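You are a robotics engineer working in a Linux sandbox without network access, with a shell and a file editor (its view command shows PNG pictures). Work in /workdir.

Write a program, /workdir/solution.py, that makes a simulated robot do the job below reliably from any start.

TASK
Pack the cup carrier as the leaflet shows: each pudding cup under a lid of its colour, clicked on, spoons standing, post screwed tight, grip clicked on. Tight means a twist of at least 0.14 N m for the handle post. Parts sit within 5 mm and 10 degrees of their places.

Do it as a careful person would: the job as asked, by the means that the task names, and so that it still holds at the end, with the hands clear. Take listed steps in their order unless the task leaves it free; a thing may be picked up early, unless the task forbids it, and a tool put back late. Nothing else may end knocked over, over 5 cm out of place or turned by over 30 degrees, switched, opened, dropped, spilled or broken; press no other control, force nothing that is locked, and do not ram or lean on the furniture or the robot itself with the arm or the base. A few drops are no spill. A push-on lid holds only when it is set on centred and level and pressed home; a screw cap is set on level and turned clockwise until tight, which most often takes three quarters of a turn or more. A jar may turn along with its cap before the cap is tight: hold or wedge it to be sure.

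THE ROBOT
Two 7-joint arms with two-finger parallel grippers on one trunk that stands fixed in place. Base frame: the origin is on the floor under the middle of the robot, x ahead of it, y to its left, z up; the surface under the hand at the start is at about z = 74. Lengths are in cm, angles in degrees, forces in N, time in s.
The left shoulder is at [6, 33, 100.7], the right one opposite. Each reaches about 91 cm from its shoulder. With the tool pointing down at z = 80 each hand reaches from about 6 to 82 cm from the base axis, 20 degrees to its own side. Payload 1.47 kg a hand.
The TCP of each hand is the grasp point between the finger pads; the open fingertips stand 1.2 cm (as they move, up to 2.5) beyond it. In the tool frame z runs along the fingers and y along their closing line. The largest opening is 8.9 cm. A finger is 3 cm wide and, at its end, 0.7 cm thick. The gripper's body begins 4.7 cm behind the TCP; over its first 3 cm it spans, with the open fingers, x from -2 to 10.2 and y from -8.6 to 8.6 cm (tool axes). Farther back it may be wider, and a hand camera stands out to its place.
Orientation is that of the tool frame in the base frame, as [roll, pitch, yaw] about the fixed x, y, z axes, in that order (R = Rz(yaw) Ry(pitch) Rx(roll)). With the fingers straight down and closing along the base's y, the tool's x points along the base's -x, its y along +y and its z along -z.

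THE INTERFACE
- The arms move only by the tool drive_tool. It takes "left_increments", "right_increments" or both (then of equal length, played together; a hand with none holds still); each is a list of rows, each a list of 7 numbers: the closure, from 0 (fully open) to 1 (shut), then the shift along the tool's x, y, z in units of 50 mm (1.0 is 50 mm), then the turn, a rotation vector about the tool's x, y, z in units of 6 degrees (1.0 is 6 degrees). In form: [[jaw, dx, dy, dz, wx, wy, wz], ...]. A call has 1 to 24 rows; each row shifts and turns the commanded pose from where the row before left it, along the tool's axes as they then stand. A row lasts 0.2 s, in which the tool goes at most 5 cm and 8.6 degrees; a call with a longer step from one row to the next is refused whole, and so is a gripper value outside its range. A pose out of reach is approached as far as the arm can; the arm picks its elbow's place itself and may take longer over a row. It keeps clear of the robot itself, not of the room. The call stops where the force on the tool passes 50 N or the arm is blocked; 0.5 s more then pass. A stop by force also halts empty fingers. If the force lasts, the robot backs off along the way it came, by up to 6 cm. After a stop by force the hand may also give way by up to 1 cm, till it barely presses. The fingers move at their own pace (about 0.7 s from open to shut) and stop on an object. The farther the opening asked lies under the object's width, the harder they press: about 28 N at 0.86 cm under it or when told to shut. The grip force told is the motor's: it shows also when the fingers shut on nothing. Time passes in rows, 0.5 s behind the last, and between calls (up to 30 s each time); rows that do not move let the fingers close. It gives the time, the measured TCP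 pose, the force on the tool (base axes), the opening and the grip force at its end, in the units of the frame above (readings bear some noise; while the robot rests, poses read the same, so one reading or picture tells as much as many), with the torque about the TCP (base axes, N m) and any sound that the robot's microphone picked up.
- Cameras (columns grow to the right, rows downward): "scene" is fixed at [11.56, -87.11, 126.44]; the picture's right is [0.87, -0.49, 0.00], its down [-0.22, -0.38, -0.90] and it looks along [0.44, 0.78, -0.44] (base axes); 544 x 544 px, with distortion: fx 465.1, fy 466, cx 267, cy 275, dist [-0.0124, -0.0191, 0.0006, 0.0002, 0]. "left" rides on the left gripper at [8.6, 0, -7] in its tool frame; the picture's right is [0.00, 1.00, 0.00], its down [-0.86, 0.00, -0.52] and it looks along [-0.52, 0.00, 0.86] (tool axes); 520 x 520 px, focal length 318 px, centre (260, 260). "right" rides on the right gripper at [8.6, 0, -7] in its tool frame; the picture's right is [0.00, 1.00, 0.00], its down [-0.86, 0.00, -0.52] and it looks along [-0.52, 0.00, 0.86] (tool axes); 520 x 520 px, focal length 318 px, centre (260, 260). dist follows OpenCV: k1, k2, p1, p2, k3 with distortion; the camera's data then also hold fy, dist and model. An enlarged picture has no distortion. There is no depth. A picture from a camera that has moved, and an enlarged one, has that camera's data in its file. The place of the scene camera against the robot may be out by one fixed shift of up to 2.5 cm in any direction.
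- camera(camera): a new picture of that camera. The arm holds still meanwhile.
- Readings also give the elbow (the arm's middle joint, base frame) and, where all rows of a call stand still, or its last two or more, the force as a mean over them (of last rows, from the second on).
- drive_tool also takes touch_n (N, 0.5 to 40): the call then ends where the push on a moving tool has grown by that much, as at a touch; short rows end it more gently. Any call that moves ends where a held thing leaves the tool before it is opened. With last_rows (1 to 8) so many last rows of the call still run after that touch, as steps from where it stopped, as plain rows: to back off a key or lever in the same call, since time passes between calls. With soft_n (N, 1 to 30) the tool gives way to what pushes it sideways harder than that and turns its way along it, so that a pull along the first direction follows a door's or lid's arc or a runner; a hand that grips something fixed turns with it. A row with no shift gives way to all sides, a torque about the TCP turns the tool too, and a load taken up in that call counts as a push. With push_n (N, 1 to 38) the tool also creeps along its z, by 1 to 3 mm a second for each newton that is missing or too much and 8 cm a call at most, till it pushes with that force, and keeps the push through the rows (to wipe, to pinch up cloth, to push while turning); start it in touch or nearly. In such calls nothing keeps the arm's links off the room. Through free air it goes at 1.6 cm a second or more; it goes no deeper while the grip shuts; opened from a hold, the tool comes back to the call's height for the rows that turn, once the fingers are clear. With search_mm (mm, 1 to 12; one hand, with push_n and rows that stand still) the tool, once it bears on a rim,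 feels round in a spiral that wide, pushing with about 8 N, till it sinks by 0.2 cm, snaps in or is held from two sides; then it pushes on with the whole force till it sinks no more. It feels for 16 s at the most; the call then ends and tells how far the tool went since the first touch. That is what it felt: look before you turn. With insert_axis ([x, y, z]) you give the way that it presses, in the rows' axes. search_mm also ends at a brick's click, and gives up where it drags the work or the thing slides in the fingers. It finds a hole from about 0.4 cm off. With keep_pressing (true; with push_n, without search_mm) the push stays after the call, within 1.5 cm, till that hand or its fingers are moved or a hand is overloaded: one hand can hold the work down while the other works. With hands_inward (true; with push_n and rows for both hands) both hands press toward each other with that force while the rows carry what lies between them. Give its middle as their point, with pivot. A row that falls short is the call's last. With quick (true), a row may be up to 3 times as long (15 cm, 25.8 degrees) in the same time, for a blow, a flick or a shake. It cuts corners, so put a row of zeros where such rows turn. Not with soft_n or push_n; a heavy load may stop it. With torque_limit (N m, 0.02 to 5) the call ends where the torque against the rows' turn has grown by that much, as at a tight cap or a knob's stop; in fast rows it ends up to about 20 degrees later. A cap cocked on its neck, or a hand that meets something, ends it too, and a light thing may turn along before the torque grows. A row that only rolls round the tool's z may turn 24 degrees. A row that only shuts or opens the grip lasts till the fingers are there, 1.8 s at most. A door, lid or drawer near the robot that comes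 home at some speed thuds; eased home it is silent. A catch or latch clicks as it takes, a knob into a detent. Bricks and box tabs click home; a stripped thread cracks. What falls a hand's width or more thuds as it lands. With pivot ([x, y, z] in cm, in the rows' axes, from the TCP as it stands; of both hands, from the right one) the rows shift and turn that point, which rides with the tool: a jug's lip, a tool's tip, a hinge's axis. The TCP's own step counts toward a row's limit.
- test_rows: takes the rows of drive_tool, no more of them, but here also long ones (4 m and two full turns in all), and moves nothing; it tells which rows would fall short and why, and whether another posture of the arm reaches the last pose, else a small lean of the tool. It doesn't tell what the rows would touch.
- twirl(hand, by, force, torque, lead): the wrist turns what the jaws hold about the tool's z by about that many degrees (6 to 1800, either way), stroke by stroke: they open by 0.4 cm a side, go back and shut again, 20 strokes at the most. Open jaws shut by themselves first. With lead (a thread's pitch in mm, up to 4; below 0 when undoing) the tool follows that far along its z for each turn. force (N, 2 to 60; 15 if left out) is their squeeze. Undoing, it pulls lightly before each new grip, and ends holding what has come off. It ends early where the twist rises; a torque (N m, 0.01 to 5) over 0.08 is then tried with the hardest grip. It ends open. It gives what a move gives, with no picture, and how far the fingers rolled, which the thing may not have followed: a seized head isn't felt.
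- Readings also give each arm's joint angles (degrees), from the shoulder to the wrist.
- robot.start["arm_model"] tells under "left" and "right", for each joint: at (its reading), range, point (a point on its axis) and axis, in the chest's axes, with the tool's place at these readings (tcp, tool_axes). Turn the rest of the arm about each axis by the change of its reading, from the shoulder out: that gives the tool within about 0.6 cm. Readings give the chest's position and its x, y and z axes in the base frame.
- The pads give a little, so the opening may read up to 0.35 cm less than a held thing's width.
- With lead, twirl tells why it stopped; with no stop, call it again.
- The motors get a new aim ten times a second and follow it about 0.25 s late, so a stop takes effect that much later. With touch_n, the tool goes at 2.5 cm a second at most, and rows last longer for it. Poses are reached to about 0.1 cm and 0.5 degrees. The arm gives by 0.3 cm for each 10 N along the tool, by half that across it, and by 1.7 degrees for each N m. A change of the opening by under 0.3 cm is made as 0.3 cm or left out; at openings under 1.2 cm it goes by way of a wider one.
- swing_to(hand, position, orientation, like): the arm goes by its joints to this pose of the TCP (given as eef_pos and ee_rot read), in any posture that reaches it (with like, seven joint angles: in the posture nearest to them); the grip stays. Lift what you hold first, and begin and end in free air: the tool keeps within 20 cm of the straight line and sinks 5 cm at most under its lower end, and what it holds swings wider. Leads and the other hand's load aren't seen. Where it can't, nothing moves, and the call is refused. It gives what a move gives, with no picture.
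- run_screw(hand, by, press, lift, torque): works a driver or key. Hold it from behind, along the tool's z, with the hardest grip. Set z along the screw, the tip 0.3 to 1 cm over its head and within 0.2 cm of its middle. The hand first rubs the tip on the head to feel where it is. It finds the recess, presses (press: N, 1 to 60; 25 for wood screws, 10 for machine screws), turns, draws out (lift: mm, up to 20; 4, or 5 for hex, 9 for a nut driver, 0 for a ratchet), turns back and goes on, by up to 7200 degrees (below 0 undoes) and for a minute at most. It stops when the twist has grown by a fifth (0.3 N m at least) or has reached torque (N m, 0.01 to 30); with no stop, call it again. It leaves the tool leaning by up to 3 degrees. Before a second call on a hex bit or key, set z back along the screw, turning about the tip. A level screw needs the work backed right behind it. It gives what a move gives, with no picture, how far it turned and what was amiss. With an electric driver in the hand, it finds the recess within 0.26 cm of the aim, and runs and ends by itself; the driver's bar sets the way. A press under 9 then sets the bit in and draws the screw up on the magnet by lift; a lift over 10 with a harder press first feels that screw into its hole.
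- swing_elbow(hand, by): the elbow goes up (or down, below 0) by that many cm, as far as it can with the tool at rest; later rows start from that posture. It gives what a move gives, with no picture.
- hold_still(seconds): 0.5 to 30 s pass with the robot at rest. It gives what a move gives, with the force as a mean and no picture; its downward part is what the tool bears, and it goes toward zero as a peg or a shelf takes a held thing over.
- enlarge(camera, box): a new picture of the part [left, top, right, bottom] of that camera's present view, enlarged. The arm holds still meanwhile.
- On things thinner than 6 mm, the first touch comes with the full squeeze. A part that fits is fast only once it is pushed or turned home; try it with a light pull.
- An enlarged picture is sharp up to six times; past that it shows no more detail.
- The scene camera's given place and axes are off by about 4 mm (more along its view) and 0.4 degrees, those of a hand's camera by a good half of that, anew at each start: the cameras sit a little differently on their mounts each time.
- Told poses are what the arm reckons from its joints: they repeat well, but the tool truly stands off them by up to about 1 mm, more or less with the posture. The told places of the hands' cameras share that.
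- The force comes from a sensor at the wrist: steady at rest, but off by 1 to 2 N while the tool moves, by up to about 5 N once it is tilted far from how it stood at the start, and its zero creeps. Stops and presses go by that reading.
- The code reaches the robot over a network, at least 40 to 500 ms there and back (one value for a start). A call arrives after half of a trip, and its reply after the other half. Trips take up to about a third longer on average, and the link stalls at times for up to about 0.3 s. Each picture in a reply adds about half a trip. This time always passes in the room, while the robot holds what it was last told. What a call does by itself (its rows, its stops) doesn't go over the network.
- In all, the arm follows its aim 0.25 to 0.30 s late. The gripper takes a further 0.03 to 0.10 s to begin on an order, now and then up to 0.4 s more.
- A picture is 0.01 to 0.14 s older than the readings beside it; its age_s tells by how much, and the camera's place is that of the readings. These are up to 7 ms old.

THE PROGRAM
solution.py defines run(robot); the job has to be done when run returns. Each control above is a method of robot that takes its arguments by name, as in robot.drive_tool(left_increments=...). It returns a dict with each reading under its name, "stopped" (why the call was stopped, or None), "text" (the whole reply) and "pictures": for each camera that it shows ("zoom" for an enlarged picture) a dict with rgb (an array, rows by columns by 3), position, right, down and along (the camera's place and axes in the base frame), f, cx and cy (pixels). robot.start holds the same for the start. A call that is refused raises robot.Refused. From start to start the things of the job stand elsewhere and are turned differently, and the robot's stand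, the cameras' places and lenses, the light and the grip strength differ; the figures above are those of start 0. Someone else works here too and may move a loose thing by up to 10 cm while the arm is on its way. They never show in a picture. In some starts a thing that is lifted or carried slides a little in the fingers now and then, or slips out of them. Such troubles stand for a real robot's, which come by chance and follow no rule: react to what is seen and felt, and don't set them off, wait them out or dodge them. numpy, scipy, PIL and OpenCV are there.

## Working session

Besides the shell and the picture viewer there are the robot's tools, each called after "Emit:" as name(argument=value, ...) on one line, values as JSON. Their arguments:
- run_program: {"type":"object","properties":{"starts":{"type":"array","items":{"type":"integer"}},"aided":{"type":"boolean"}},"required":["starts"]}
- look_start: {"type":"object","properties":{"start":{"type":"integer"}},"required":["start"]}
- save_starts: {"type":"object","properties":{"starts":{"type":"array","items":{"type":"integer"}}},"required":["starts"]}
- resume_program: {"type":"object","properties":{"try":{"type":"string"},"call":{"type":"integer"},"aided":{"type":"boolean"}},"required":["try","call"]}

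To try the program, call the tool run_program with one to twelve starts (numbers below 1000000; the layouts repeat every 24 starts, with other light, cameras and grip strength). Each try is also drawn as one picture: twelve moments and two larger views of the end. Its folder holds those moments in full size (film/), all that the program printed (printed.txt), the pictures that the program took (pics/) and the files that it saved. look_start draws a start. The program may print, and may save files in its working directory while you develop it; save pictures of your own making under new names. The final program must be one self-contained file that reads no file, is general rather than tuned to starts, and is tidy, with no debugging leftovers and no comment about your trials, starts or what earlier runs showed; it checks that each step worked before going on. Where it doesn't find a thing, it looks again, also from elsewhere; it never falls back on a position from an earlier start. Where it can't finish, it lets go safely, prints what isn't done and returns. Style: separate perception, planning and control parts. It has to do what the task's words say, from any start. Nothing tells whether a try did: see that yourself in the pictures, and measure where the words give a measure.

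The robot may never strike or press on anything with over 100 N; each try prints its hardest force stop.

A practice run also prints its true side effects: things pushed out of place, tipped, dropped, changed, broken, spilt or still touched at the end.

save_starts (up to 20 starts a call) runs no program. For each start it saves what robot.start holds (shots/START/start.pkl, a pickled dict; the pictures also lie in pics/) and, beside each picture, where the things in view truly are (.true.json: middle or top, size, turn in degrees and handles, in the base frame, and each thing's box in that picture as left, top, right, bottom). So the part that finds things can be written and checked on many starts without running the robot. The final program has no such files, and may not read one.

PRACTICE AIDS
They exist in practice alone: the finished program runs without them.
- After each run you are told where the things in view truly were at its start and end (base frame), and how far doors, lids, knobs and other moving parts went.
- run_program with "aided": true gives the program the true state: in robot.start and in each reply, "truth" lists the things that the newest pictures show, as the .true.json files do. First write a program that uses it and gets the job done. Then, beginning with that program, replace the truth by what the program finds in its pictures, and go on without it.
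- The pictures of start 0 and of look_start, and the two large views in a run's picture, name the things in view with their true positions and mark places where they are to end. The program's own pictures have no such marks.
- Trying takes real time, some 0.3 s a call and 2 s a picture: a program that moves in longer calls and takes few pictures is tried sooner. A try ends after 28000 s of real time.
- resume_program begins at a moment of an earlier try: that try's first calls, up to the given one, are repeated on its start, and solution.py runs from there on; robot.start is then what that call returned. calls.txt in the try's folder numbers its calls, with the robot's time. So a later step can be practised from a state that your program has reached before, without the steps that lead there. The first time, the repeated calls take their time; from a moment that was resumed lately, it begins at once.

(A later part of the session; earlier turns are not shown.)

Emit:
run_program(starts=[24,25,28,29,30,32,33,42,44,45,46,47], aided=true)

```text
start 24: the program ran to its end; ended at 1156 s after 649 calls; force stops 0; side effects: none; picture: runs/023_start24/film.png
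truly, at the start (base frame, cm): yellow pudding cup middle [49.9, 9.4, 78.1], turned -87.0 degrees; teal sundae spoon middle [70.0, 29.0, 81.1], turned -90.0 degrees; pink pudding cup middle [60.7, 13.2, 78.1], turned -120.0 degrees; teal sundae spoon middle [70.0, 24.7, 81.1], turned -90.0 degrees; brown pudding cup middle [44.0, 18.1, 78.1], turned -85.0 degrees; teal sundae spoon middle [70.0, 20.4, 81.1], turned -90.0 degrees; brown pudding cup middle [74.9, 30.6, 78.1], turned 15.0 degrees; teal sundae spoon middle [70.0, 16.1, 81.1], turned -90.0 degrees; yellow pudding cup middle [58.9, 24.3, 78.1], turned 56.0 degrees; teal sundae spoon middle [70.0, 11.8, 81.1], turned -90.0 degrees; pink pudding cup middle [45.0, -4.3, 78.1], turned 88.0 degrees; teal sundae spoon middle [70.0, 7.5, 81.1], turned -90.0 degrees; yellow cup lid middle [58.5, -26.5, 76.4], turned -90.0 degrees; pink cup lid middle [44.4, -35.7, 76.4], turned -67.0 degrees; brown cup lid middle [76.3, -42.4, 76.4], turned 27.0 degrees; brown cup lid middle [56.6, -48.6, 76.1], turned -178.0 degrees
truly, at the end (base frame, cm): yellow pudding cup middle [56.2, -0.3, 78.9], turned -87.0 degrees; teal sundae spoon middle [60.8, 4.0, 81.9], turned -90.0 degrees; pink pudding cup middle [65.3, -16.2, 78.9], turned -89.0 degrees; teal sundae spoon middle [53.5, -4.3, 81.9], turned -90.0 degrees; brown pudding cup middle [56.3, -16.4, 78.9], turned -91.0 degrees; teal sundae spoon middle [68.1, -4.2, 81.9], turned -90.0 degrees; brown pudding cup middle [65.3, -0.2, 78.9], turned -86.0 degrees; teal sundae spoon middle [53.6, -12.3, 81.9], turned -90.0 degrees; yellow pudding cup middle [65.3, -8.3, 78.9], turned -90.0 degrees; teal sundae spoon middle [60.9, -20.5, 81.9], turned -89.0 degrees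; pink pudding cup middle [56.4, -8.3, 78.9], turned -91.0 degrees; teal sundae spoon middle [68.4, -12.0, 82.0], turned -90.0 degrees; yellow cup lid middle [65.3, -8.3, 81.6], turned -87.0 degrees; pink cup lid middle [65.3, -16.2, 81.6], turned -65.0 degrees; brown cup lid middle [65.3, -0.2, 81.6], turned 73.0 degrees; brown cup lid middle [56.3, -16.4, 81.6], turned -42.0 degrees
The carrier is packed.

start 25: the program ran to its end; ended at 1067 s after 705 calls; force stops 0; side effects: none; picture: runs/023_start25/film.png
truly, at the start (base frame, cm): yellow pudding cup middle [57.3, 23.6, 78.1], turned -84.0 degrees; teal sundae spoon middle [75.0, 34.0, 81.1], turned -90.0 degrees; pink pudding cup middle [56.1, 16.0, 78.1], turned 122.0 degrees; teal sundae spoon middle [75.0, 29.7, 81.1], turned -90.0 degrees; brown pudding cup middle [55.5, 34.8, 78.1], turned 168.0 degrees; teal sundae spoon middle [75.0, 25.4, 81.1], turned -90.0 degrees; brown pudding cup middle [86.3, 31.8, 76.2], turned 82.0 degrees; teal sundae spoon middle [75.0, 21.1, 81.1], turned -90.0 degrees; yellow pudding cup middle [68.0, 33.1, 78.1], turned 135.0 degrees; teal sundae spoon middle [75.0, 16.8, 81.1], turned -90.0 degrees; pink pudding cup middle [50.0, 7.8, 78.1], turned 72.0 degrees; teal sundae spoon middle [75.0, 12.5, 81.1], turned -90.0 degrees; yellow cup lid middle [63.5, -21.5, 76.4], turned -90.0 degrees; pink cup lid middle [54.0, -30.2, 76.4], turned -90.0 degrees; brown cup lid middle [63.5, -38.9, 76.4], turned -90.0 degrees; brown cup lid middle [55.4, -23.1, 76.4], turned 95.0 degrees
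truly, at the end (base frame, cm): yellow pudding cup middle [61.2, 4.9, 78.9], turned -90.0 degrees; teal sundae spoon middle [65.8, 9.3, 81.9], turned -90.0 degrees; pink pudding cup middle [70.4, -11.0, 78.9], turned -89.0 degrees; teal sundae spoon middle [58.4, 1.0, 81.9], turned -89.0 degrees; brown pudding cup middle [70.3, 5.0, 78.9], turned -91.0 degrees; teal sundae spoon middle [73.0, 1.1, 81.9], turned -90.0 degrees; brown pudding cup middle [61.4, -11.0, 78.9], turned -90.0 degrees; teal sundae spoon middle [58.4, -7.1, 81.9], turned -90.0 degrees; yellow pudding cup middle [70.3, -3.0, 78.9], turned -92.0 degrees; teal sundae spoon middle [65.8, -15.2, 81.9], turned -90.0 degrees; pink pudding cup middle [61.2, -3.1, 78.9], turned -90.0 degrees; teal sundae spoon middle [73.1, -7.0, 81.9], turned -90.0 degrees; yellow cup lid middle [70.3, -3.0, 81.6], turned 16.0 degrees; pink cup lid middle [70.4, -11.0, 81.6], turned -90.0 degrees; brown cup lid middle [61.4, -11.0, 81.6], turned -75.0 degrees; brown cup lid middle [70.3, 5.0, 81.6], turned -160.0 degrees
The carrier is packed.

start 28: the program ran to its end; ended at 1199 s after 727 calls; force stops 0; side effects: none; picture: runs/023_start28/film.png
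truly, at the start (base frame, cm): yellow pudding cup middle [64.9, 14.1, 78.1], turned 179.0 degrees; teal sundae spoon middle [70.0, 24.0, 81.1], turned -90.0 degrees; pink pudding cup middle [44.4, -2.6, 78.1], turned 102.0 degrees; teal sundae spoon middle [70.0, 19.7, 81.1], turned -90.0 degrees; brown pudding cup middle [44.2, 23.1, 78.1], turned 55.0 degrees; teal sundae spoon middle [70.0, 15.4, 81.1], turned -90.0 degrees; brown pudding cup middle [65.6, 26.9, 78.1], turned -85.0 degrees; teal sundae spoon middle [70.0, 11.1, 81.1], turned -90.0 degrees; yellow pudding cup middle [75.4, 26.2, 78.1], turned 137.0 degrees; teal sundae spoon middle [70.0, 6.8, 81.1], turned -90.0 degrees; pink pudding cup middle [46.3, -14.0, 78.1], turned -135.0 degrees; teal sundae spoon middle [70.0, 2.5, 81.1], turned -90.0 degrees; yellow cup lid middle [73.7, -39.7, 76.4], turned 141.0 degrees; pink cup lid middle [47.1, -43.2, 76.4], turned 162.0 degrees; brown cup lid middle [60.9, -43.7, 76.4], turned 178.0 degrees; brown cup lid middle [44.9, -52.1, 76.2], turned 156.0 degrees
truly, at the end (base frame, cm): yellow pudding cup middle [56.6, -4.7, 78.9], turned -94.0 degrees; teal sundae spoon middle [61.1, -0.2, 82.0], turned -90.0 degrees; pink pudding cup middle [56.5, -12.8, 78.9], turned -92.0 degrees; teal sundae spoon middle [53.7, -8.7, 81.9], turned -90.0 degrees; brown pudding cup middle [56.6, -20.8, 78.9], turned -91.0 degrees; teal sundae spoon middle [68.4, -8.6, 81.9], turned -89.0 degrees; brown pudding cup middle [65.6, -4.8, 78.9], turned -90.0 degrees; teal sundae spoon middle [53.8, -16.7, 81.9], turned -90.0 degrees; yellow pudding cup middle [65.6, -12.7, 78.9], turned -90.0 degrees; teal sundae spoon middle [61.1, -24.9, 81.9], turned -91.0 degrees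; pink pudding cup middle [65.6, -20.7, 78.9], turned -88.0 degrees; teal sundae spoon middle [68.3, -16.7, 81.9], turned -89.0 degrees; yellow cup lid middle [56.6, -4.7, 81.6], turned 21.0 degrees; pink cup lid middle [65.6, -20.7, 81.6], turned 178.0 degrees; brown cup lid middle [65.6, -4.8, 81.6], turned -152.0 degrees; brown cup lid middle [56.6, -20.8, 81.6], turned -125.0 degrees
The carrier is packed.

start 29: the program ran to its end; ended at 998 s after 646 calls; force stops 0; side effects: none; picture: runs/023_start29/film.png
truly, at the start (base frame, cm): yellow pudding cup middle [80.9, 34.1, 76.3], turned 88.0 degrees; teal sundae spoon middle [70.0, 39.0, 81.1], turned -90.0 degrees; pink pudding cup middle [64.5, 21.3, 78.1], turned -13.0 degrees; teal sundae spoon middle [70.0, 34.7, 81.1], turned -90.0 degrees; brown pudding cup middle [46.2, 39.9, 78.1], turned 85.0 degrees; teal sundae spoon middle [70.0, 30.4, 81.1], turned -90.0 degrees; brown pudding cup middle [54.0, 29.2, 78.1], turned -36.0 degrees; teal sundae spoon middle [70.0, 26.1, 81.1], turned -90.0 degrees; yellow pudding cup middle [56.6, 37.8, 78.1], turned -53.0 degrees; teal sundae spoon middle [70.0, 21.8, 81.1], turned -90.0 degrees; pink pudding cup middle [65.2, 29.6, 78.1], turned 94.0 degrees; teal sundae spoon middle [70.0, 17.5, 81.1], turned -90.0 degrees; yellow cup lid middle [64.0, -23.4, 76.4], turned -168.0 degrees; pink cup lid middle [44.3, -37.1, 76.1], turned 174.0 degrees; brown cup lid middle [74.1, -33.8, 76.4], turned 163.0 degrees; brown cup lid middle [48.9, -17.2, 76.4], turned 121.0 degrees
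truly, at the end (base frame, cm): yellow pudding cup middle [65.6, 2.0, 78.9], turned -86.0 degrees; teal sundae spoon middle [61.0, 14.3, 81.9], turned -90.0 degrees; pink pudding cup middle [65.5, -6.1, 78.9], turned -88.0 degrees; teal sundae spoon middle [53.7, 6.1, 81.9], turned -89.0 degrees; brown pudding cup middle [56.4, -6.0, 78.9], turned -91.0 degrees; teal sundae spoon middle [68.2, 6.0, 81.9], turned -90.0 degrees; brown pudding cup middle [65.6, 10.0, 78.9], turned -92.0 degrees; teal sundae spoon middle [53.7, -2.1, 81.9], turned -90.0 degrees; yellow pudding cup middle [56.4, 9.9, 78.9], turned -87.0 degrees; teal sundae spoon middle [60.9, -9.9, 82.0], turned -89.0 degrees; pink pudding cup middle [56.5, 1.9, 78.9], turned -92.0 degrees; teal sundae spoon middle [68.3, -2.1, 81.9], turned -91.0 degrees; yellow cup lid middle [56.4, 9.9, 81.6], turned -167.0 degrees; pink cup lid middle [56.5, 1.9, 81.6], turned -94.0 degrees; brown cup lid middle [56.4, -6.0, 81.6], turned 88.0 degrees; brown cup lid middle [65.6, 10.0, 81.6], turned 121.0 degrees
The carrier is packed.

start 30: the program ran to its end; ended at 1703 s after 1203 calls; force stops 0; side effects: none; picture: runs/023_start30/film.png
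truly, at the start (base frame, cm): yellow pudding cup middle [64.3, 31.1, 78.1], turned -156.0 degrees; teal sundae spoon middle [75.0, 29.0, 81.1], turned -90.0 degrees; pink pudding cup middle [49.6, 2.2, 78.1], turned 64.0 degrees; teal sundae spoon middle [75.0, 24.7, 81.1], turned -90.0 degrees; brown pudding cup middle [53.1, 22.4, 78.1], turned -174.0 degrees; teal sundae spoon middle [75.0, 20.4, 81.1], turned -90.0 degrees; brown pudding cup middle [66.3, 17.2, 78.1], turned 105.0 degrees; teal sundae spoon middle [75.0, 16.1, 81.1], turned -90.0 degrees; yellow pudding cup middle [87.3, 24.2, 76.3], turned 101.0 degrees; teal sundae spoon middle [75.0, 11.8, 81.1], turned -90.0 degrees; pink pudding cup middle [57.2, 13.5, 78.1], turned 38.0 degrees; teal sundae spoon middle [75.0, 7.5, 81.1], turned -90.0 degrees; yellow cup lid middle [50.8, -17.0, 76.4], turned 62.0 degrees; pink cup lid middle [57.5, -34.9, 76.4], turned -35.0 degrees; brown cup lid middle [62.0, -44.1, 76.4], turned -164.0 degrees; brown cup lid middle [51.2, -25.8, 76.4], turned -105.0 degrees
truly, at the end (base frame, cm): yellow pudding cup middle [61.5, 0.0, 78.9], turned -94.0 degrees; teal sundae spoon middle [73.3, -12.0, 81.9], turned -88.0 degrees; pink pudding cup middle [61.4, -8.0, 78.9], turned -88.0 degrees; teal sundae spoon middle [57.3, 16.3, 76.0], turned -30.0 degrees; brown pudding cup middle [61.5, -16.0, 78.9], turned -91.0 degrees; teal sundae spoon middle [66.1, -20.2, 81.9], turned -90.0 degrees; brown pudding cup middle [70.6, 0.0, 78.9], turned -90.0 degrees; teal sundae spoon middle [58.7, -4.1, 82.0], turned -90.0 degrees; yellow pudding cup middle [70.5, -7.9, 78.9], turned -88.0 degrees; teal sundae spoon middle [58.7, -11.9, 81.9], turned -90.0 degrees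; pink pudding cup middle [70.6, -15.9, 78.9], turned -90.0 degrees; teal sundae spoon middle [73.4, -3.7, 82.0], turned -90.0 degrees; yellow cup lid middle [70.5, -7.9, 81.6], turned 107.0 degrees; pink cup lid middle [70.6, -15.9, 81.6], turned -21.0 degrees; brown cup lid middle [61.5, -16.0, 81.6], turned -163.0 degrees; brown cup lid middle [70.6, 0.0, 81.6], turned 14.0 degrees
Stopped: too much went wrong. Not done: spoon at (0.0, 12.2); post at (0, 0); grip at (0, 0).

start 32: the program ran to its end; ended at 1038 s after 633 calls; force stops 0; side effects: none; picture: runs/023_start32/film.png
truly, at the start (base frame, cm): yellow pudding cup middle [51.9, -8.6, 78.1], turned -169.0 degrees; teal sundae spoon middle [75.0, 29.0, 81.1], turned -90.0 degrees; pink pudding cup middle [70.2, 26.9, 78.1], turned 95.0 degrees; teal sundae spoon middle [75.0, 24.7, 81.1], turned -90.0 degrees; brown pudding cup middle [54.0, 27.5, 78.1], turned -90.0 degrees; teal sundae spoon middle [75.0, 20.4, 81.1], turned -90.0 degrees; brown pudding cup middle [65.0, 19.9, 78.1], turned 85.0 degrees; teal sundae spoon middle [75.0, 16.1, 81.1], turned -90.0 degrees; yellow pudding cup middle [63.5, 27.5, 78.1], turned -90.0 degrees; teal sundae spoon middle [75.0, 11.8, 81.1], turned -90.0 degrees; pink pudding cup middle [51.9, 13.2, 78.1], turned -10.0 degrees; teal sundae spoon middle [75.0, 7.5, 81.1], turned -90.0 degrees; yellow cup lid middle [78.3, -34.4, 76.4], turned -110.0 degrees; pink cup lid middle [47.7, -36.3, 76.1], turned 84.0 degrees; brown cup lid middle [62.0, -43.0, 76.4], turned 0.0 degrees; brown cup lid middle [65.2, -31.7, 76.4], turned -172.0 degrees
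truly, at the end (base frame, cm): yellow pudding cup middle [61.6, 0.0, 78.9], turned -93.0 degrees; teal sundae spoon middle [66.0, -20.2, 81.9], turned -90.0 degrees; pink pudding cup middle [70.4, -16.0, 78.9], turned -90.0 degrees; teal sundae spoon middle [66.0, 4.3, 81.9], turned -90.0 degrees; brown pudding cup middle [61.5, -16.0, 78.9], turned -90.0 degrees; teal sundae spoon middle [58.7, -4.0, 81.9], turned -90.0 degrees; brown pudding cup middle [70.6, 0.1, 78.9], turned -91.0 degrees; teal sundae spoon middle [73.3, -3.9, 81.9], turned -90.0 degrees; yellow pudding cup middle [70.5, -7.9, 78.9], turned -93.0 degrees; teal sundae spoon middle [58.8, -11.7, 82.0], turned -90.0 degrees; pink pudding cup middle [61.4, -8.0, 78.9], turned -89.0 degrees; teal sundae spoon middle [73.4, -11.9, 81.9], turned -90.0 degrees; yellow cup lid middle [61.6, 0.0, 81.6], turned 115.0 degrees; pink cup lid middle [61.4, -8.0, 81.6], turned 169.0 degrees; brown cup lid middle [61.5, -16.0, 81.6], turned 0.0 degrees; brown cup lid middle [70.6, 0.1, 81.6], turned -113.0 degrees
The carrier is packed.

start 33: the program ran to its end; ended at 962 s after 591 calls; force stops 0; side effects: none; picture: runs/023_start33/film.png
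truly, at the start (base frame, cm): yellow pudding cup middle [49.6, 19.3, 78.1], turned -17.0 degrees; teal sundae spoon middle [75.0, 29.0, 81.1], turned -90.0 degrees; pink pudding cup middle [63.5, 10.5, 78.1], turned -90.0 degrees; teal sundae spoon middle [75.0, 24.7, 81.1], turned -90.0 degrees; brown pudding cup middle [51.3, 30.5, 78.1], turned 37.0 degrees; teal sundae spoon middle [75.0, 20.4, 81.1], turned -90.0 degrees; brown pudding cup middle [53.3, 11.2, 78.1], turned 150.0 degrees; teal sundae spoon middle [75.0, 16.1, 81.1], turned -90.0 degrees; yellow pudding cup middle [60.8, 28.8, 78.1], turned 170.0 degrees; teal sundae spoon middle [75.0, 11.8, 81.1], turned -90.0 degrees; pink pudding cup middle [50.9, -1.3, 78.1], turned -140.0 degrees; teal sundae spoon middle [75.0, 7.5, 81.1], turned -90.0 degrees; yellow cup lid middle [53.1, -25.4, 76.4], turned -178.0 degrees; pink cup lid middle [54.0, -35.2, 76.4], turned -90.0 degrees; brown cup lid middle [63.5, -43.9, 76.4], turned -90.0 degrees; brown cup lid middle [52.0, -46.6, 76.4], turned -91.0 degrees
truly, at the end (base frame, cm): yellow pudding cup middle [61.4, 0.0, 78.9], turned -90.0 degrees; teal sundae spoon middle [65.7, -20.3, 81.9], turned -89.0 degrees; pink pudding cup middle [70.2, -16.2, 78.9], turned -90.0 degrees; teal sundae spoon middle [65.9, 4.1, 81.9], turned -90.0 degrees; brown pudding cup middle [70.5, -0.1, 78.9], turned -90.0 degrees; teal sundae spoon middle [58.8, -4.1, 82.0], turned -91.0 degrees; brown pudding cup middle [61.2, -16.0, 78.9], turned -89.0 degrees; teal sundae spoon middle [73.1, -4.2, 81.9], turned -90.0 degrees; yellow pudding cup middle [70.4, -8.1, 78.9], turned -93.0 degrees; teal sundae spoon middle [58.5, -12.0, 81.9], turned -91.0 degrees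; pink pudding cup middle [61.3, -8.1, 78.9], turned -92.0 degrees; teal sundae spoon middle [72.8, -12.3, 82.0], turned -91.0 degrees; yellow cup lid middle [61.4, 0.0, 81.6], turned -179.0 degrees; pink cup lid middle [61.3, -8.1, 81.6], turned -75.0 degrees; brown cup lid middle [70.5, -0.1, 81.6], turned -1.0 degrees; brown cup lid middle [61.2, -16.0, 81.6], turned -90.0 degrees
The carrier is packed.

start 42: the program ran to its end; ended at 1088 s after 642 calls; force stops 0; side effects: none; picture: runs/023_start42/film.png
truly, at the start (base frame, cm): yellow pudding cup middle [49.0, 14.0, 78.1], turned -90.0 degrees; teal sundae spoon middle [70.0, 24.0, 81.1], turned -90.0 degrees; pink pudding cup middle [58.5, 5.5, 78.1], turned -90.0 degrees; teal sundae spoon middle [70.0, 19.7, 81.1], turned -90.0 degrees; brown pudding cup middle [46.0, 23.4, 78.1], turned -36.0 degrees; teal sundae spoon middle [70.0, 15.4, 81.1], turned -90.0 degrees; brown pudding cup middle [63.5, 14.2, 78.1], turned 65.0 degrees; teal sundae spoon middle [70.0, 11.1, 81.1], turned -90.0 degrees; yellow pudding cup middle [57.9, 26.7, 78.1], turned -57.0 degrees; teal sundae spoon middle [70.0, 6.8, 81.1], turned -90.0 degrees; pink pudding cup middle [47.1, -2.2, 78.1], turned 120.0 degrees; teal sundae spoon middle [70.0, 2.5, 81.1], turned -90.0 degrees; yellow cup lid middle [46.3, -49.6, 76.4], turned -169.0 degrees; pink cup lid middle [47.0, -18.7, 76.4], turned 151.0 degrees; brown cup lid middle [59.7, -51.0, 76.4], turned -33.0 degrees; brown cup lid middle [52.1, -41.5, 76.4], turned -76.0 degrees
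truly, at the end (base frame, cm): yellow pudding cup middle [56.5, -4.9, 78.9], turned -89.0 degrees; teal sundae spoon middle [61.0, -0.8, 81.9], turned -90.0 degrees; pink pudding cup middle [65.6, -20.9, 78.9], turned -90.0 degrees; teal sundae spoon middle [53.6, -8.9, 81.9], turned -89.0 degrees; brown pudding cup middle [56.5, -21.0, 78.9], turned -91.0 degrees; teal sundae spoon middle [68.3, -8.9, 81.9], turned -91.0 degrees; brown pudding cup middle [65.5, -5.0, 78.9], turned -89.0 degrees; teal sundae spoon middle [53.7, -17.0, 81.9], turned -90.0 degrees; yellow pudding cup middle [65.6, -13.0, 78.9], turned -90.0 degrees; teal sundae spoon middle [61.0, -25.2, 81.9], turned -90.0 degrees; pink pudding cup middle [56.5, -13.0, 78.9], turned -90.0 degrees; teal sundae spoon middle [68.4, -16.9, 81.9], turned -90.0 degrees; yellow cup lid middle [65.6, -13.0, 81.6], turned -139.0 degrees; pink cup lid middle [56.5, -13.0, 81.6], turned -180.0 degrees; brown cup lid middle [65.5, -5.0, 81.6], turned -3.0 degrees; brown cup lid middle [56.5, -21.0, 81.6], turned -75.0 degrees
The carrier is packed.

start 44: the program ran to its end; ended at 1485 s after 741 calls; force stops 0; side effects: none; picture: runs/023_start44/film.png
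truly, at the start (base frame, cm): yellow pudding cup middle [61.2, 33.1, 78.1], turned -75.0 degrees; teal sundae spoon middle [70.0, 34.0, 81.1], turned -90.0 degrees; pink pudding cup middle [47.3, 25.2, 78.1], turned -119.0 degrees; teal sundae spoon middle [70.0, 29.7, 81.1], turned -90.0 degrees; brown pudding cup middle [43.8, 8.2, 78.1], turned 137.0 degrees; teal sundae spoon middle [70.0, 25.4, 81.1], turned -90.0 degrees; brown pudding cup middle [63.3, 20.1, 78.1], turned -66.0 degrees; teal sundae spoon middle [70.0, 21.1, 81.1], turned -90.0 degrees; yellow pudding cup middle [45.5, 16.5, 78.1], turned -62.0 degrees; teal sundae spoon middle [70.0, 16.8, 81.1], turned -90.0 degrees; pink pudding cup middle [45.0, -1.7, 78.1], turned -57.0 degrees; teal sundae spoon middle [70.0, 12.5, 81.1], turned -90.0 degrees; yellow cup lid middle [74.7, -42.5, 76.2], turned 174.0 degrees; pink cup lid middle [54.5, -26.8, 76.4], turned -4.0 degrees; brown cup lid middle [42.8, -26.8, 76.1], turned -113.0 degrees; brown cup lid middle [43.3, -40.8, 76.0], turned -99.0 degrees
truly, at the end (base frame, cm): yellow pudding cup middle [65.6, -3.1, 78.9], turned -93.0 degrees; teal sundae spoon middle [61.3, 9.3, 81.9], turned -90.0 degrees; pink pudding cup middle [65.6, -11.1, 78.9], turned -92.0 degrees; teal sundae spoon middle [54.3, 1.0, 82.0], turned -90.0 degrees; brown pudding cup middle [56.6, -10.9, 78.9], turned -90.0 degrees; teal sundae spoon middle [68.9, 1.1, 82.0], turned -91.0 degrees; brown pudding cup middle [65.8, 4.9, 78.9], turned -92.0 degrees; teal sundae spoon middle [54.2, -7.0, 82.0], turned -91.0 degrees; yellow pudding cup middle [56.7, 5.0, 78.9], turned -92.0 degrees; teal sundae spoon middle [61.3, -14.9, 82.0], turned -89.0 degrees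; pink pudding cup middle [56.6, -3.0, 78.9], turned -88.0 degrees; teal sundae spoon middle [68.7, -6.8, 82.0], turned -90.0 degrees; yellow cup lid middle [65.6, -3.1, 81.6], turned -96.0 degrees; pink cup lid middle [56.6, -3.0, 81.6], turned -4.0 degrees; brown cup lid middle [56.6, -10.9, 81.6], turned -63.0 degrees; brown cup lid middle [65.8, 4.9, 81.6], turned 175.0 degrees
The carrier is packed.

start 45: the program ran to its end; ended at 1022 s after 702 calls; force stops 0; side effects: none; picture: runs/023_start45/film.png
truly, at the start (base frame, cm): yellow pudding cup middle [56.0, 28.1, 78.1], turned -173.0 degrees; teal sundae spoon middle [70.0, 34.0, 81.1], turned -90.0 degrees; pink pudding cup middle [75.6, 23.6, 78.1], turned 108.0 degrees; teal sundae spoon middle [70.0, 29.7, 81.1], turned -90.0 degrees; brown pudding cup middle [55.2, 35.2, 78.1], turned 99.0 degrees; teal sundae spoon middle [70.0, 25.4, 81.1], turned -90.0 degrees; brown pudding cup middle [56.9, 19.2, 78.1], turned -23.0 degrees; teal sundae spoon middle [70.0, 21.1, 81.1], turned -90.0 degrees; yellow pudding cup middle [47.5, 3.2, 78.1], turned -72.0 degrees; teal sundae spoon middle [70.0, 16.8, 81.1], turned -90.0 degrees; pink pudding cup middle [46.7, 14.1, 78.1], turned -143.0 degrees; teal sundae spoon middle [70.0, 12.5, 81.1], turned -90.0 degrees; yellow cup lid middle [47.7, -5.1, 76.4], turned 84.0 degrees; pink cup lid middle [54.4, -31.3, 76.4], turned 156.0 degrees; brown cup lid middle [74.4, -29.2, 76.4], turned 100.0 degrees; brown cup lid middle [67.2, -43.7, 76.1], turned 74.0 degrees
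truly, at the end (base frame, cm): yellow pudding cup middle [65.5, -3.0, 78.9], turned -91.0 degrees; teal sundae spoon middle [61.1, 9.3, 81.9], turned -89.0 degrees; pink pudding cup middle [65.6, -11.0, 78.9], turned -91.0 degrees; teal sundae spoon middle [53.7, 1.0, 81.9], turned -89.0 degrees; brown pudding cup middle [65.6, 5.1, 78.9], turned -91.0 degrees; teal sundae spoon middle [68.3, 1.1, 81.9], turned -89.0 degrees; brown pudding cup middle [56.5, -10.8, 78.9], turned -92.0 degrees; teal sundae spoon middle [53.8, -6.9, 81.9], turned -89.0 degrees; yellow pudding cup middle [56.5, 5.0, 78.9], turned -89.0 degrees; teal sundae spoon middle [61.1, -15.1, 81.9], turned -89.0 degrees; pink pudding cup middle [56.6, -2.9, 78.9], turned -90.0 degrees; teal sundae spoon middle [68.3, -6.9, 81.9], turned -89.0 degrees; yellow cup lid middle [56.5, 5.0, 81.6], turned 115.0 degrees; pink cup lid middle [65.6, -11.0, 81.6], turned 156.0 degrees; brown cup lid middle [56.5, -10.8, 81.6], turned 101.0 degrees; brown cup lid middle [65.6, 5.1, 81.6], turned -148.0 degrees
The carrier is packed.

start 46: the program ran to its end; ended at 898 s after 580 calls; force stops 0; side effects: none; picture: runs/023_start46/film.png
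truly, at the start (base frame, cm): yellow pudding cup middle [44.8, -9.2, 78.1], turned -81.0 degrees; teal sundae spoon middle [70.0, 19.0, 81.1], turned -90.0 degrees; pink pudding cup middle [60.7, 0.9, 78.1], turned -124.0 degrees; teal sundae spoon middle [70.0, 14.7, 81.1], turned -90.0 degrees; brown pudding cup middle [63.8, 19.1, 78.1], turned 40.0 degrees; teal sundae spoon middle [70.0, 10.4, 81.1], turned -90.0 degrees; brown pudding cup middle [46.9, -18.0, 78.1], turned 64.0 degrees; teal sundae spoon middle [70.0, 6.1, 81.1], turned -90.0 degrees; yellow pudding cup middle [47.0, 10.1, 78.1], turned 121.0 degrees; teal sundae spoon middle [70.0, 1.8, 81.1], turned -90.0 degrees; pink pudding cup middle [49.0, 0.5, 78.1], turned -90.0 degrees; teal sundae spoon middle [70.0, -2.5, 81.1], turned -90.0 degrees; yellow cup lid middle [58.5, -36.5, 76.4], turned -90.0 degrees; pink cup lid middle [49.0, -45.2, 76.4], turned -90.0 degrees; brown cup lid middle [74.6, -55.0, 76.4], turned -115.0 degrees; brown cup lid middle [45.1, -56.3, 76.3], turned 15.0 degrees
truly, at the end (base frame, cm): yellow pudding cup middle [56.5, -10.0, 78.9], turned -93.0 degrees; teal sundae spoon middle [61.0, -5.7, 81.9], turned -89.0 degrees; pink pudding cup middle [65.6, -26.0, 78.9], turned -92.0 degrees; teal sundae spoon middle [53.8, -14.0, 81.9], turned -90.0 degrees; brown pudding cup middle [56.5, -25.9, 78.9], turned -89.0 degrees; teal sundae spoon middle [68.7, -14.0, 82.0], turned -90.0 degrees; brown pudding cup middle [65.6, -9.9, 78.9], turned -90.0 degrees; teal sundae spoon middle [53.7, -21.6, 82.0], turned -90.0 degrees; yellow pudding cup middle [65.6, -17.9, 78.9], turned -87.0 degrees; teal sundae spoon middle [61.0, -30.1, 81.9], turned -90.0 degrees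; pink pudding cup middle [56.6, -18.0, 78.9], turned -92.0 degrees; teal sundae spoon middle [68.3, -22.0, 81.9], turned -90.0 degrees; yellow cup lid middle [65.6, -17.9, 81.6], turned -89.0 degrees; pink cup lid middle [56.6, -18.0, 81.6], turned -75.0 degrees; brown cup lid middle [65.6, -9.9, 81.6], turned -40.0 degrees; brown cup lid middle [56.5, -25.9, 81.6], turned -150.0 degrees
The carrier is packed.

start 47: the program ran to its end; ended at 1684 s after 1239 calls; force stops 0; side effects: none; picture: runs/023_start47/film.png
truly, at the start (base frame, cm): yellow pudding cup middle [53.2, 18.9, 78.1], turned 171.0 degrees; teal sundae spoon middle [70.0, 34.0, 81.1], turned -90.0 degrees; pink pudding cup middle [80.3, 36.0, 76.3], turned 84.0 degrees; teal sundae spoon middle [70.0, 29.7, 81.1], turned -90.0 degrees; brown pudding cup middle [47.0, 2.0, 78.1], turned 124.0 degrees; teal sundae spoon middle [70.0, 25.4, 81.1], turned -90.0 degrees; brown pudding cup middle [63.8, 21.9, 78.1], turned 14.0 degrees; teal sundae spoon middle [70.0, 21.1, 81.1], turned -90.0 degrees; yellow pudding cup middle [55.0, 41.4, 76.2], turned 178.0 degrees; teal sundae spoon middle [70.0, 16.8, 81.1], turned -90.0 degrees; pink pudding cup middle [64.0, 31.5, 78.1], turned 49.0 degrees; teal sundae spoon middle [70.0, 12.5, 81.1], turned -90.0 degrees; yellow cup lid middle [58.5, -21.5, 76.4], turned -90.0 degrees; pink cup lid middle [44.6, -33.5, 76.4], turned 0.0 degrees; brown cup lid middle [45.6, -23.1, 76.4], turned -2.0 degrees; brown cup lid middle [48.1, -41.6, 76.4], turned 47.0 degrees
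truly, at the end (base frame, cm): yellow pudding cup middle [56.4, 5.0, 78.9], turned -91.0 degrees; teal sundae spoon middle [53.8, 0.8, 82.0], turned -90.0 degrees; pink pudding cup middle [65.5, -11.0, 78.9], turned -92.0 degrees; teal sundae spoon middle [68.3, 1.1, 81.9], turned -90.0 degrees; brown pudding cup middle [65.4, 5.0, 78.9], turned -85.0 degrees; teal sundae spoon middle [53.7, -7.0, 81.9], turned -90.0 degrees; brown pudding cup middle [56.4, -11.0, 78.9], turned -89.0 degrees; teal sundae spoon middle [51.8, 21.2, 76.0], turned 153.0 degrees; yellow pudding cup middle [65.4, -3.0, 78.9], turned -85.0 degrees; teal sundae spoon middle [61.0, -15.2, 81.9], turned -90.0 degrees; pink pudding cup middle [56.5, -3.0, 78.9], turned -89.0 degrees; teal sundae spoon middle [68.6, -7.0, 82.0], turned -90.0 degrees; yellow cup lid middle [65.4, -3.0, 81.6], turned -86.0 degrees; pink cup lid middle [65.5, -11.0, 81.6], turned -1.0 degrees; brown cup lid middle [65.4, 5.0, 81.6], turned -1.0 degrees; brown cup lid middle [56.4, -11.0, 81.6], turned 48.0 degrees
Stopped: too much went wrong. Not done: spoon at (0.0, 12.2); post at (0, 0); grip at (0, 0).
```

```bash
cd /workdir; for k in 24 25 28 29 30 32 33 42 44 45 46 47; do echo "== $k"; grep -E "PRINT|CRASH" runs/023_start$k/log.txt | cut -c1-140 | head -24; done
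```

```text
== 24
 226 PRINT Looking again: the yellow cup is not where it was.
 647 PRINT The carrier is packed.
== 25
 117 PRINT Looking again: the brown cup is not where it was.
 327 PRINT Looking again: the brown cup slipped from the fingers.
 703 PRINT The carrier is packed.
== 28
 211 PRINT Looking again: the yellow cup is not where it was.
 723 PRINT The carrier is packed.
== 29
 644 PRINT The carrier is packed.
== 30
 217 PRINT Looking again: the brown cup slipped from the fingers.
 346 PRINT Looking again: the spoon did not stay where it was put.
 410 PRINT Looking again: the yellow cup slipped from the fingers.
 455 PRINT Looking again: the yellow cup is not where it was.
 803 PRINT Looking again: no way is seen to bring the next spoon to its seat.
 841 PRINT Looking again: no way is seen to bring the next spoon to its seat.
 881 PRINT Looking again: no way is seen to bring the next spoon to its seat.
 921 PRINT Looking again: no way is seen to bring the next spoon to its seat.
 961 PRINT Looking again: no way is seen to bring the next spoon to its seat.
1001 PRINT Looking again: no way is seen to bring the next spoon to its seat.
1041 PRINT Looking again: no way is seen to bring the next spoon to its seat.
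1081 PRINT Looking again: no way is seen to bring the next spoon to its seat.
1121 PRINT Looking again: no way is seen to bring the next spoon to its seat.
1161 PRINT Looking again: no way is seen to bring the next spoon to its seat.
1201 PRINT Looking again: no way is seen to bring the next spoon to its seat.
1201 PRINT Stopped: too much went wrong. Not done: spoon at (0.0, 12.2); post at (0, 0); grip at (0, 0).
== 32
 631 PRINT The carrier is packed.
== 33
 589 PRINT The carrier is packed.
== 42
 137 PRINT Looking again: the pink cup is not where it was.
 640 PRINT The carrier is packed.
== 44
 374 PRINT Looking again: the brown lid is not where it was.
 432 PRINT Looking again: the brown lid is not where it was.
 739 PRINT The carrier is packed.
== 45
 151 PRINT Looking again: the brown cup is not where it was.
 448 PRINT Looking again: the brown lid is not where it was.
 700 PRINT The carrier is packed.
== 46
 578 PRINT The carrier is packed.
== 47
 194 PRINT Looking again: the pink cup slipped from the fingers.
 256 PRINT Looking again: there is no way there for the left hand.
 431 PRINT Looking again: the pink cup is not where it was.
 703 PRINT Looking again: the spoon slipped from the fingers.
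 836 PRINT Looking again: no way is seen to bring the next spoon to its seat.
 876 PRINT Looking again: no way is seen to bring the next spoon to its seat.
 916 PRINT Looking again: no way is seen to bring the next spoon to its seat.
 956 PRINT Looking again: no way is seen to bring the next spoon to its seat.
 996 PRINT Looking again: no way is seen to bring the next spoon to its seat.
1036 PRINT Looking again: no way is seen to bring the next spoon to its seat.
1076 PRINT Looking again: no way is seen to bring the next spoon to its seat.
1116 PRINT Looking again: no way is seen to bring the next spoon to its seat.
1156 PRINT Looking again: no way is seen to bring the next spoon to its seat.
1196 PRINT Looking again: no way is seen to bring the next spoon to its seat.
1236 PRINT Looking again: no way is seen to bring the next spoon to its seat.
1236 PRINT Stopped: too much went wrong. Not done: spoon at (0.0, 12.2); post at (0, 0); grip at (0, 0).
```

```bash
cd /workdir; awk '/PLAN teal|PLAN spoon/{f=1} f' runs/023_start30/log.txt | cut -c1-190 | head -130
```

```text
 328 PLAN spoon[75.1 24.8 81.1] t0 y0 s1.00 left w2.2/3.9 c0.3 h0 l-66 -> stop [54. 11. 77.] t90 h60 l24 5s clock 499
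 332   track spoon[75.1 24.8 81.1] t0 y0 s1.00 moved [0. 0. 0.]   [err [0.09 0.09 0.04] tilt 0 yawerr 0]
 334   feel short 0.05 lateral [-0.03 -0.11] F [ 0.2 -0.1  0. ]
 339   load shift [-0.05 -0.01 -0.  ] rot [-0.  -0.  -0.1] s0.92 n61  [err [-0.04 -0.1  -0.15] tilt 90 yawerr 0]
 343   feel short 0.36 lateral [0.02 0.  ] F [-0.2  0.1  1. ]
 346   track spoon[57.1 16.3 77. ] t90 y59 s0.14 LYING moved [-0.03  0.04 -0.  ] FAILED  [err [-0.21 -0.05  1.04] tilt 90 yawerr 0]
 346   forget spoon[57.1 16.3 77. ] t90 y59 s0.14 LYING
 346 PRINT Looking again: the spoon did not stay where it was put.
 348   untwist left -> 0
 368   untwist left -> 2
 381   untwist right -> 0
 390   carrier [66.1  -7.92 75.54] y-0.0 s0.87 n3061
 399   forget spoon[57.4 16.4 76.1] t89 y-112 s1.00 LYING
 399 SURVEY [6, 6, 6, 1, 1] seated 5 4s yellow lid[ 47.9 -34.9  76.2] t33 y0 s1.00 LYING; yellow cup[87.4 24.3 76.3] t83 y-124 s0.99 LYING; grip[ 77.9 -39.5  77.2] t3 y8 s0.62 LYING; spoon[5
 399 PLAN yellow cup[87.4 24.3 76.3] t83 y-124 s0.99 LYING left w4.2/6.0 c1.5 h-1 l-19 -> stop [64. 26. 78.] t84 h59 l-18 1s clock 602
 401   untwist left -> 0
 404   track yellow cup[87.4 24.3 76.3] t83 y-124 s0.84 LYING moved [-0.03 -0.   -0.  ]   [err [ 0.07  0.13 -0.01] tilt 84 yawerr 44]
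 406   feel short -0.09 lateral [0.05 0.  ] F [0.6 0.  0.4]
 410     ! stopped in row 1 (left hand): the held thing left the tool; the commanded pose is now the measured one
 410 PRINT Looking again: the yellow cup slipped from the fingers.
 448   carrier [66.09 -7.93 75.54] y0.0 s0.87 n3086
 448 SURVEY [6, 6, 6, 1, 1] seated 5 2s yellow lid[ 47.9 -34.9  76.2] t33 y0 s1.00 LYING; yellow cup[87.4 24.3 76.3] t83 y-124 s0.84 LYING; grip[ 77.9 -39.5  77.2] t3 y8 s0.62 LYING; spoon[5
 448 PLAN yellow cup[87.4 24.3 76.3] t83 y-124 s0.84 LYING left w4.2/6.0 c1.5 h-1 l-19 -> stop [64. 26. 78.] t84 h59 l-18 1s clock 658
 450   untwist right -> 0
 455   track yellow cup[87.  24.4 76.3] t83 y-124 s0.26 LYING moved [-0.34  0.06  0.  ] FAILED  [err [ 1.03 -0.01 -0.01] tilt 84 yawerr 45]
 455   forget yellow cup[87.  24.4 76.3] t83 y-124 s0.26 LYING
 455 PRINT Looking again: the yellow cup is not where it was.
 493   carrier [66.1  -7.93 75.56] y0.0 s0.87 n3089
 501   forget yellow cup[86.1 24.5 76.3] t83 y-123 s0.99 LYING
 501 SURVEY [6, 6, 6, 1, 1] seated 5 4s yellow lid[ 47.9 -34.9  76.2] t33 y0 s1.00 LYING; grip[ 77.9 -39.5  77.2] t3 y8 s0.62 LYING; spoon[57.4 16.4 76. ] t91 y73 s0.99 LYING; yellow cup[86.
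 501 PLAN yellow cup[86.1 24.5 76.3] t83 y-125 s1.00 LYING left w4.2/6.0 c1.5 h-2 l-19 -> stop [64. 26. 78.] t84 h58 l-18 12s clock 728
 504   track yellow cup[86.  24.5 76.3] t83 y-125 s0.98 LYING moved [-0.03  0.02 -0.  ]   [err [ 0.04  0.13 -0.03] tilt 84 yawerr 44]
 506   feel short -0.07 lateral [0.02 0.01] F [0.3 0.  0.3]
 511   load shift [ 0.42 -0.05  0.21] rot [ 0.  -2.6 -0.1] s0.99 n115  [err [0.05 0.13 0.03] tilt 87 yawerr 49]
 517   feel short 0.65 lateral [-0.    0.03] F [ 0.7 -0.7  0.3]
 520   track yellow cup[65.6 27.8 77.8] t84 y-66 s1.00 LYING moved [ 0.02 -0.01  0.  ]   [err [ 0.04  0.15 -0.06] tilt 84 yawerr 44]
 520 PLAN yellow cup[65.6 27.8 77.8] t84 y-66 s1.00 LYING left w5.1/6.8 c1.0 h54 l18 -> stop [66. 13. 76.] t0 h19 l-66 10s clock 766
 523   track yellow cup[65.6 27.8 77.8] t84 y-66 s0.99 LYING moved [-0.01  0.03 -0.  ]   [err [ 0.04  0.18 -0.06] tilt 84 yawerr 44]
 525   feel short -0.07 lateral [ 0.03 -0.03] F [-0.4  0.3  0.9]
 530   load shift [-0.05 -0.1   0.15] rot [ 0.   0.7 -0. ] s1.00 n75  [err [0.04 0.14 0.03] tilt 1 yawerr -7]
 535   feel short 0.76 lateral [0.04 0.01] F [ 0.4 -1.   0. ]
 538   track yellow cup[66.4 13.4 78.1] t0 y-90 s0.97 moved [-0.01 -0.05  0.  ]   [err [0.05 0.04 0.  ] tilt 0 yawerr -7]
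 538   label y-90  [err [0.05 0.04 0.  ] tilt 0 yawerr -7]
 541   track yellow cup[66.4 13.5 78.1] t0 y-90 s0.98 moved [0.03 0.08 0.  ]   [err [0.08 0.12 0.  ] tilt 0 yawerr -7]
 541   label y-84  [err [0.08 0.12 0.  ] tilt 0 yawerr -1]
 541 PLAN yellow cup[66.4 13.5 78.1] t0 y-84 s0.98 right w5.1/6.8 c0.0 h30 l-12 -> yellow cup at (4.5, 0.0) h114 l-12 2s clock 803
 546   track yellow cup[66.4 13.4 78.1] t0 y-84 s0.98 moved [ 0.01 -0.12  0.  ]   [err [ 0.09 -0.01  0.  ] tilt 0 yawerr -1]
 548   feel short 0.03 lateral [-0.06 -0.08] F [-0.2  0.3  1. ]
 553   load shift [-0.12  0.1  -0.02] rot [0.  0.1 0. ] s0.98 n87  [err [ 0.17  0.06 -0.02] tilt 0 yawerr -1]
 553   carrier [66.13 -7.89 75.56] y-0.0 s0.81 n207
 559   feel short 1.64 lateral [ 0.04 -0.01] F [-0.6 -0.1  1. ]
 562   track yellow cup[70.6 -7.9 78.9] t0 y-0 s1.00 moved [-0.02 -0.02  0.  ]   [err [ 0.11 -0.02 -0.03] tilt 0 yawerr -1]
 562   label y2  [err [ 0.11 -0.02 -0.03] tilt 0 yawerr 0]
 562   finish True off [-0.02 -0.03 -0.  ]
 562 PLAN brown lid[ 62.1 -44.   76.4] t0 y0 s1.00 right w5.5/7.2 c0.0 h-60 l0 -> brown lid at (-4.5, -8.0) h-60 l0 1s clock 835
 566   track brown lid[ 62.1 -44.1  76.4] t0 y0 s0.98 moved [ 0.01 -0.08 -0.  ]   [err [ 0.12 -0.01 -0.02] tilt 0 yawerr 74]
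 568   feel short 0.02 lateral [ 0.02 -0.04] F [-0.4  0.1  0.4]
 573   load shift [-0.08 -0.05  0.01] rot [0.  0.2 0. ] s0.93 n94  [err [ 0.09  0.05 -0.03] tilt 0 yawerr 74]
 573   carrier [66.11 -7.98 75.56] y-0.0 s0.81 n186
 573   track brown cup[ 61.6 -15.9  78.9] t0 y-0 s0.98 moved [-0.16 -0.16  0.  ]   [err [ 0.13  0.08 -0.03] tilt 0 yawerr 0]
 578   feel short 2.15 lateral [0.07 0.03] F [-0.7 -0.2  0.6]
 582   load shift [0.03 0.01 0.01] rot [-0.   0.2  0. ] s0.97 n94  [err [ 0.05 -0.02 -0.05] tilt 0 yawerr 74]
 582   carrier [66.1  -8.   75.56] y-0.0 s0.80 n176
 582   track brown cup[ 61.6 -15.9  78.9] t0 y0 s0.97 moved [0.02 0.01 0.  ]   [err [ 0.03  0.07 -0.02] tilt 0 yawerr 1]
 586   feel short 1.71 lateral [-0.05 -0.03] F [-0.4 -0.3  0.2]
 587     ! heard: snap
 591   finish True off [-0.04 -0.03 -0.  ]
 591 PLAN pink lid[ 57.6 -34.8  76.4] t0 y0 s0.98 right w5.5/7.2 c0.0 h-90 l0 -> pink lid at (4.5, -8.0) h-75 l0 1s clock 870
 594   track pink lid[ 57.6 -34.9  76.4] t0 y0 s1.00 moved [ 0.   -0.07 -0.  ]   [err [ 0.1   0.   -0.02] tilt 0 yawerr -54]
 596   feel short 0.02 lateral [-0. -0.] F [-0.4 -0.1  0.6]
 601   load shift [ 0.09 -0.07  0.01] rot [ 0.   0.2 -0. ] s0.98 n92  [err [ 0.05  0.01 -0.02] tilt 1 yawerr -55]
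 601   carrier [66.1  -8.   75.57] y0.1 s0.86 n163
 601   track pink cup[ 70.7 -15.9  78.9] t0 y0 s1.00 moved [-0.02  0.06  0.  ]   [err [ 0.07 -0.02 -0.02] tilt 0 yawerr 0]
 605   feel short 1.73 lateral [0.01 0.01] F [-0.6  0.2  1.1]
 606     ! heard: snap
 611   finish True off [ 0.03 -0.04 -0.01]
 611 PLAN pink lid[ 67.6 -28.   76.4] t0 y0 s0.98 right w5.5/7.2 c0.3 h-45 l0 -> pink lid at (-4.5, 0.0) h-45 l0 1s clock 893
 614   track pink lid[ 67.6 -28.1  76.4] t0 y0 s0.99 moved [ 0.01 -0.07 -0.  ]   [no truth]
 617   feel short 0.01 lateral [-0.04 -0.03] F [-0.6 -0.1  0.5]
 622   load shift [ 0.02 -0.05  0.01] rot [-0.   0.2 -0. ] s1.00 n90  [no truth]
 622   carrier [66.13 -7.95 75.57] y-0.0 s0.67 n175
 622   track pink cup[61.6 -8.  78.9] t0 y2 s1.00 moved [ 0.01  0.05 -0.  ]   [err [ 0.12  0.   -0.01] tilt 0 yawerr 0]
 626     ! heard: snap
 626   feel short 1.99 lateral [-0.09 -0.01] F [-0.6 -0.2 -0.8]
 631   track pink lid[61.5 -8.  81.6] t0 y0 s1.00 moved [ 0.02 -0.01 -0.  ]   [no truth]
 634   feel short 0.84 lateral [-0.    0.05] F [-0.9  0.   1.1]
 637   press_home True
 637   finish True off [-0.08 -0.02  0.  ]
 637 PLAN brown lid[ 51.3 -25.7  76.4] t0 y0 s0.96 right w5.5/7.2 c0.4 h-90 l-6 -> brown lid at (4.5, 8.0) h30 l-6 1s clock 929
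 640   track brown lid[ 51.3 -25.8  76.4] t0 y0 s0.97 moved [ 0.01 -0.04 -0.  ]   [err [ 0.12  0.03 -0.02] tilt 0 yawerr 15]
 642   feel short -0.04 lateral [ 0.07 -0.06] F [-0.4 -0.1  0.6]
 647   load shift [0.08 0.08 0.13] rot [-0.   1.8 -0. ] s0.94 n94  [err [ 0.16  0.04 -0.01] tilt 0 yawerr 14]
 647   carrier [66.14 -7.93 75.58] y0.0 s0.87 n152
 647   track brown cup[70.7  0.  78.9] t0 y0 s1.00 moved [ 0.07  0.09 -0.  ]   [err [ 0.14  0.02 -0.  ] tilt 0 yawerr 0]
 653   feel short 1.69 lateral [0.05 0.04] F [-0.5 -0.5  0.5]
 654     ! heard: snap
 658   finish True off [ 0.02 -0.   -0.01]
 658 PLAN yellow lid[ 50.9 -16.9  76.4] t0 y0 s0.95 right w5.5/7.2 c0.0 h0 l0 -> yellow lid at (4.5, 0.0) h45 l0 0s clock 960
 661   track yellow lid[ 51.  -17.   76.4] t0 y0 s1.00 moved [ 0.07 -0.04 -0.  ]   [err [ 0.17  0.02 -0.02] tilt 0 yawerr -151]
 663   feel short 0.08 lateral [0.06 0.08] F [-0.5  0.1  0.2]
 668   load shift [-0.01  0.04  0.01] rot [-0.   0.2 -0. ] s1.00 n93  [err [ 0.08  0.02 -0.06] tilt 0 yawerr -151]
 668   carrier [66.15 -7.91 75.57] y0.0 s0.81 n215
 668   track yellow cup[70.6 -7.9 78.9] t0 y2 s1.00 moved [-0.02  0.05  0.  ]   [err [ 0.11  0.01 -0.03] tilt 0 yawerr 0]
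 674   feel short 1.70 lateral [0.04 0.01] F [-0.5 -0.2  0.8]
 675     ! heard: snap
 679   finish True off [0.06 0.07 0.01]
 679 PLAN yellow lid[ 47.9 -34.9  76.2] t33 y0 s1.00 LYING right w5.5/7.2 c0.7 h2 l-3 -> yellow lid at (-4.5, 8.0) h137 l30 2s clock 986
 682   track yellow lid[ 48.  -35.   76.2] t33 y-1 s0.86 LYING moved [ 0.05 -0.05 -0.  ]   [no truth]
 684   feel short 0.03 lateral [-0.02  0.05] F [-0.6  0.   0.3]
 690   load shift [-0.3   0.05  0.15] rot [-0.  -3.2  0. ] s0.99 n102  [no truth]
 690   carrier [66.04 -7.85 75.58] y-0.0 s0.91 n225
 690   track yellow cup[61.5 -0.  78.9] t0 y-4 s0.94 moved [ 0.09 -0.13 -0.  ]   [err [ 0.05  0.08 -0.01] tilt 0 yawerr 0]
 695   feel short 1.86 lateral [0.01 0.02] F [-0.3 -0.2  0.4]
 696     ! heard: snap
 700   finish True off [ 0.09  0.06 -0.01]
 700 PLAN spoon[75.1 29.1 81.1] t0 y0 s1.00 left w2.2/3.9 c0.3 h0 l-30 -> spoon at (7.29, -4.0) h-0 l-30 1s clock 1017
 706   track spoon[75.1 29.1 81.1] t0 y0 s1.00 moved [0. 0. 0.]   [err [0.11 0.1  0.04] tilt 0 yawerr -1]
 709   feel short 0.04 lateral [ 0.02 -0.02] F [ 0.3 -0.3 -0.1]
 714   load shift [ 0.05 -0.06 -0.  ] rot [-0.1 -0.1 -0.3] s0.77 n53  [err [ 0.16  0.04 -0.02] tilt 1 yawerr -1]
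 714   carrier [66.11 -7.89 75.59] y-0.1 s0.78 n184
 720   feel short 1.61 lateral [0.02 0.05] F [ 0.4 -0.4  0.4]
 723   track spoon[ 73.3 -11.9  81.9] t0 y-0 s1.00 moved [0. 0. 0.]   [err [ 0.13  0.04 -0.07] tilt 2 yawerr -2]
 723   finish True off [-0.06  0.05 -0.01]
 723 PLAN spoon[75.1 20.5 81.1] t0 y0 s0.99 left w0.8/3.2 c0.0 h-90 l-36 -> spoon at (0.0, -12.2) h-90 l-36 0s clock 1052
 726   track spoon[75.1 20.5 81.1] t0 y0 s0.99 moved [0. 0. 0.]   [err [ 0.09 -0.01  0.04] tilt 0 yawerr 8]
 728   feel short -0.03 lateral [0.13 0.01] F [-0.7  0.3  1. ]
 733   load shift [-0.08 -0.03 -0.  ] rot [-0.1  0.1 -0.1] s0.55 n29  [err [0.02 0.08 0.16] tilt 1 yawerr 9]
 733   carrier [66.05 -7.96 75.6 ] y-0.2 s0.94 n70
 738   feel short 1.76 lateral [0.01 0.  ] F [-0.5  0.3  1.4]
 744   track spoon[ 66.1 -20.1  81.9] t0 y-0 s0.99 moved [0. 0. 0.]   [err [-0.02  0.11  0.04] tilt 0 yawerr 0]
```

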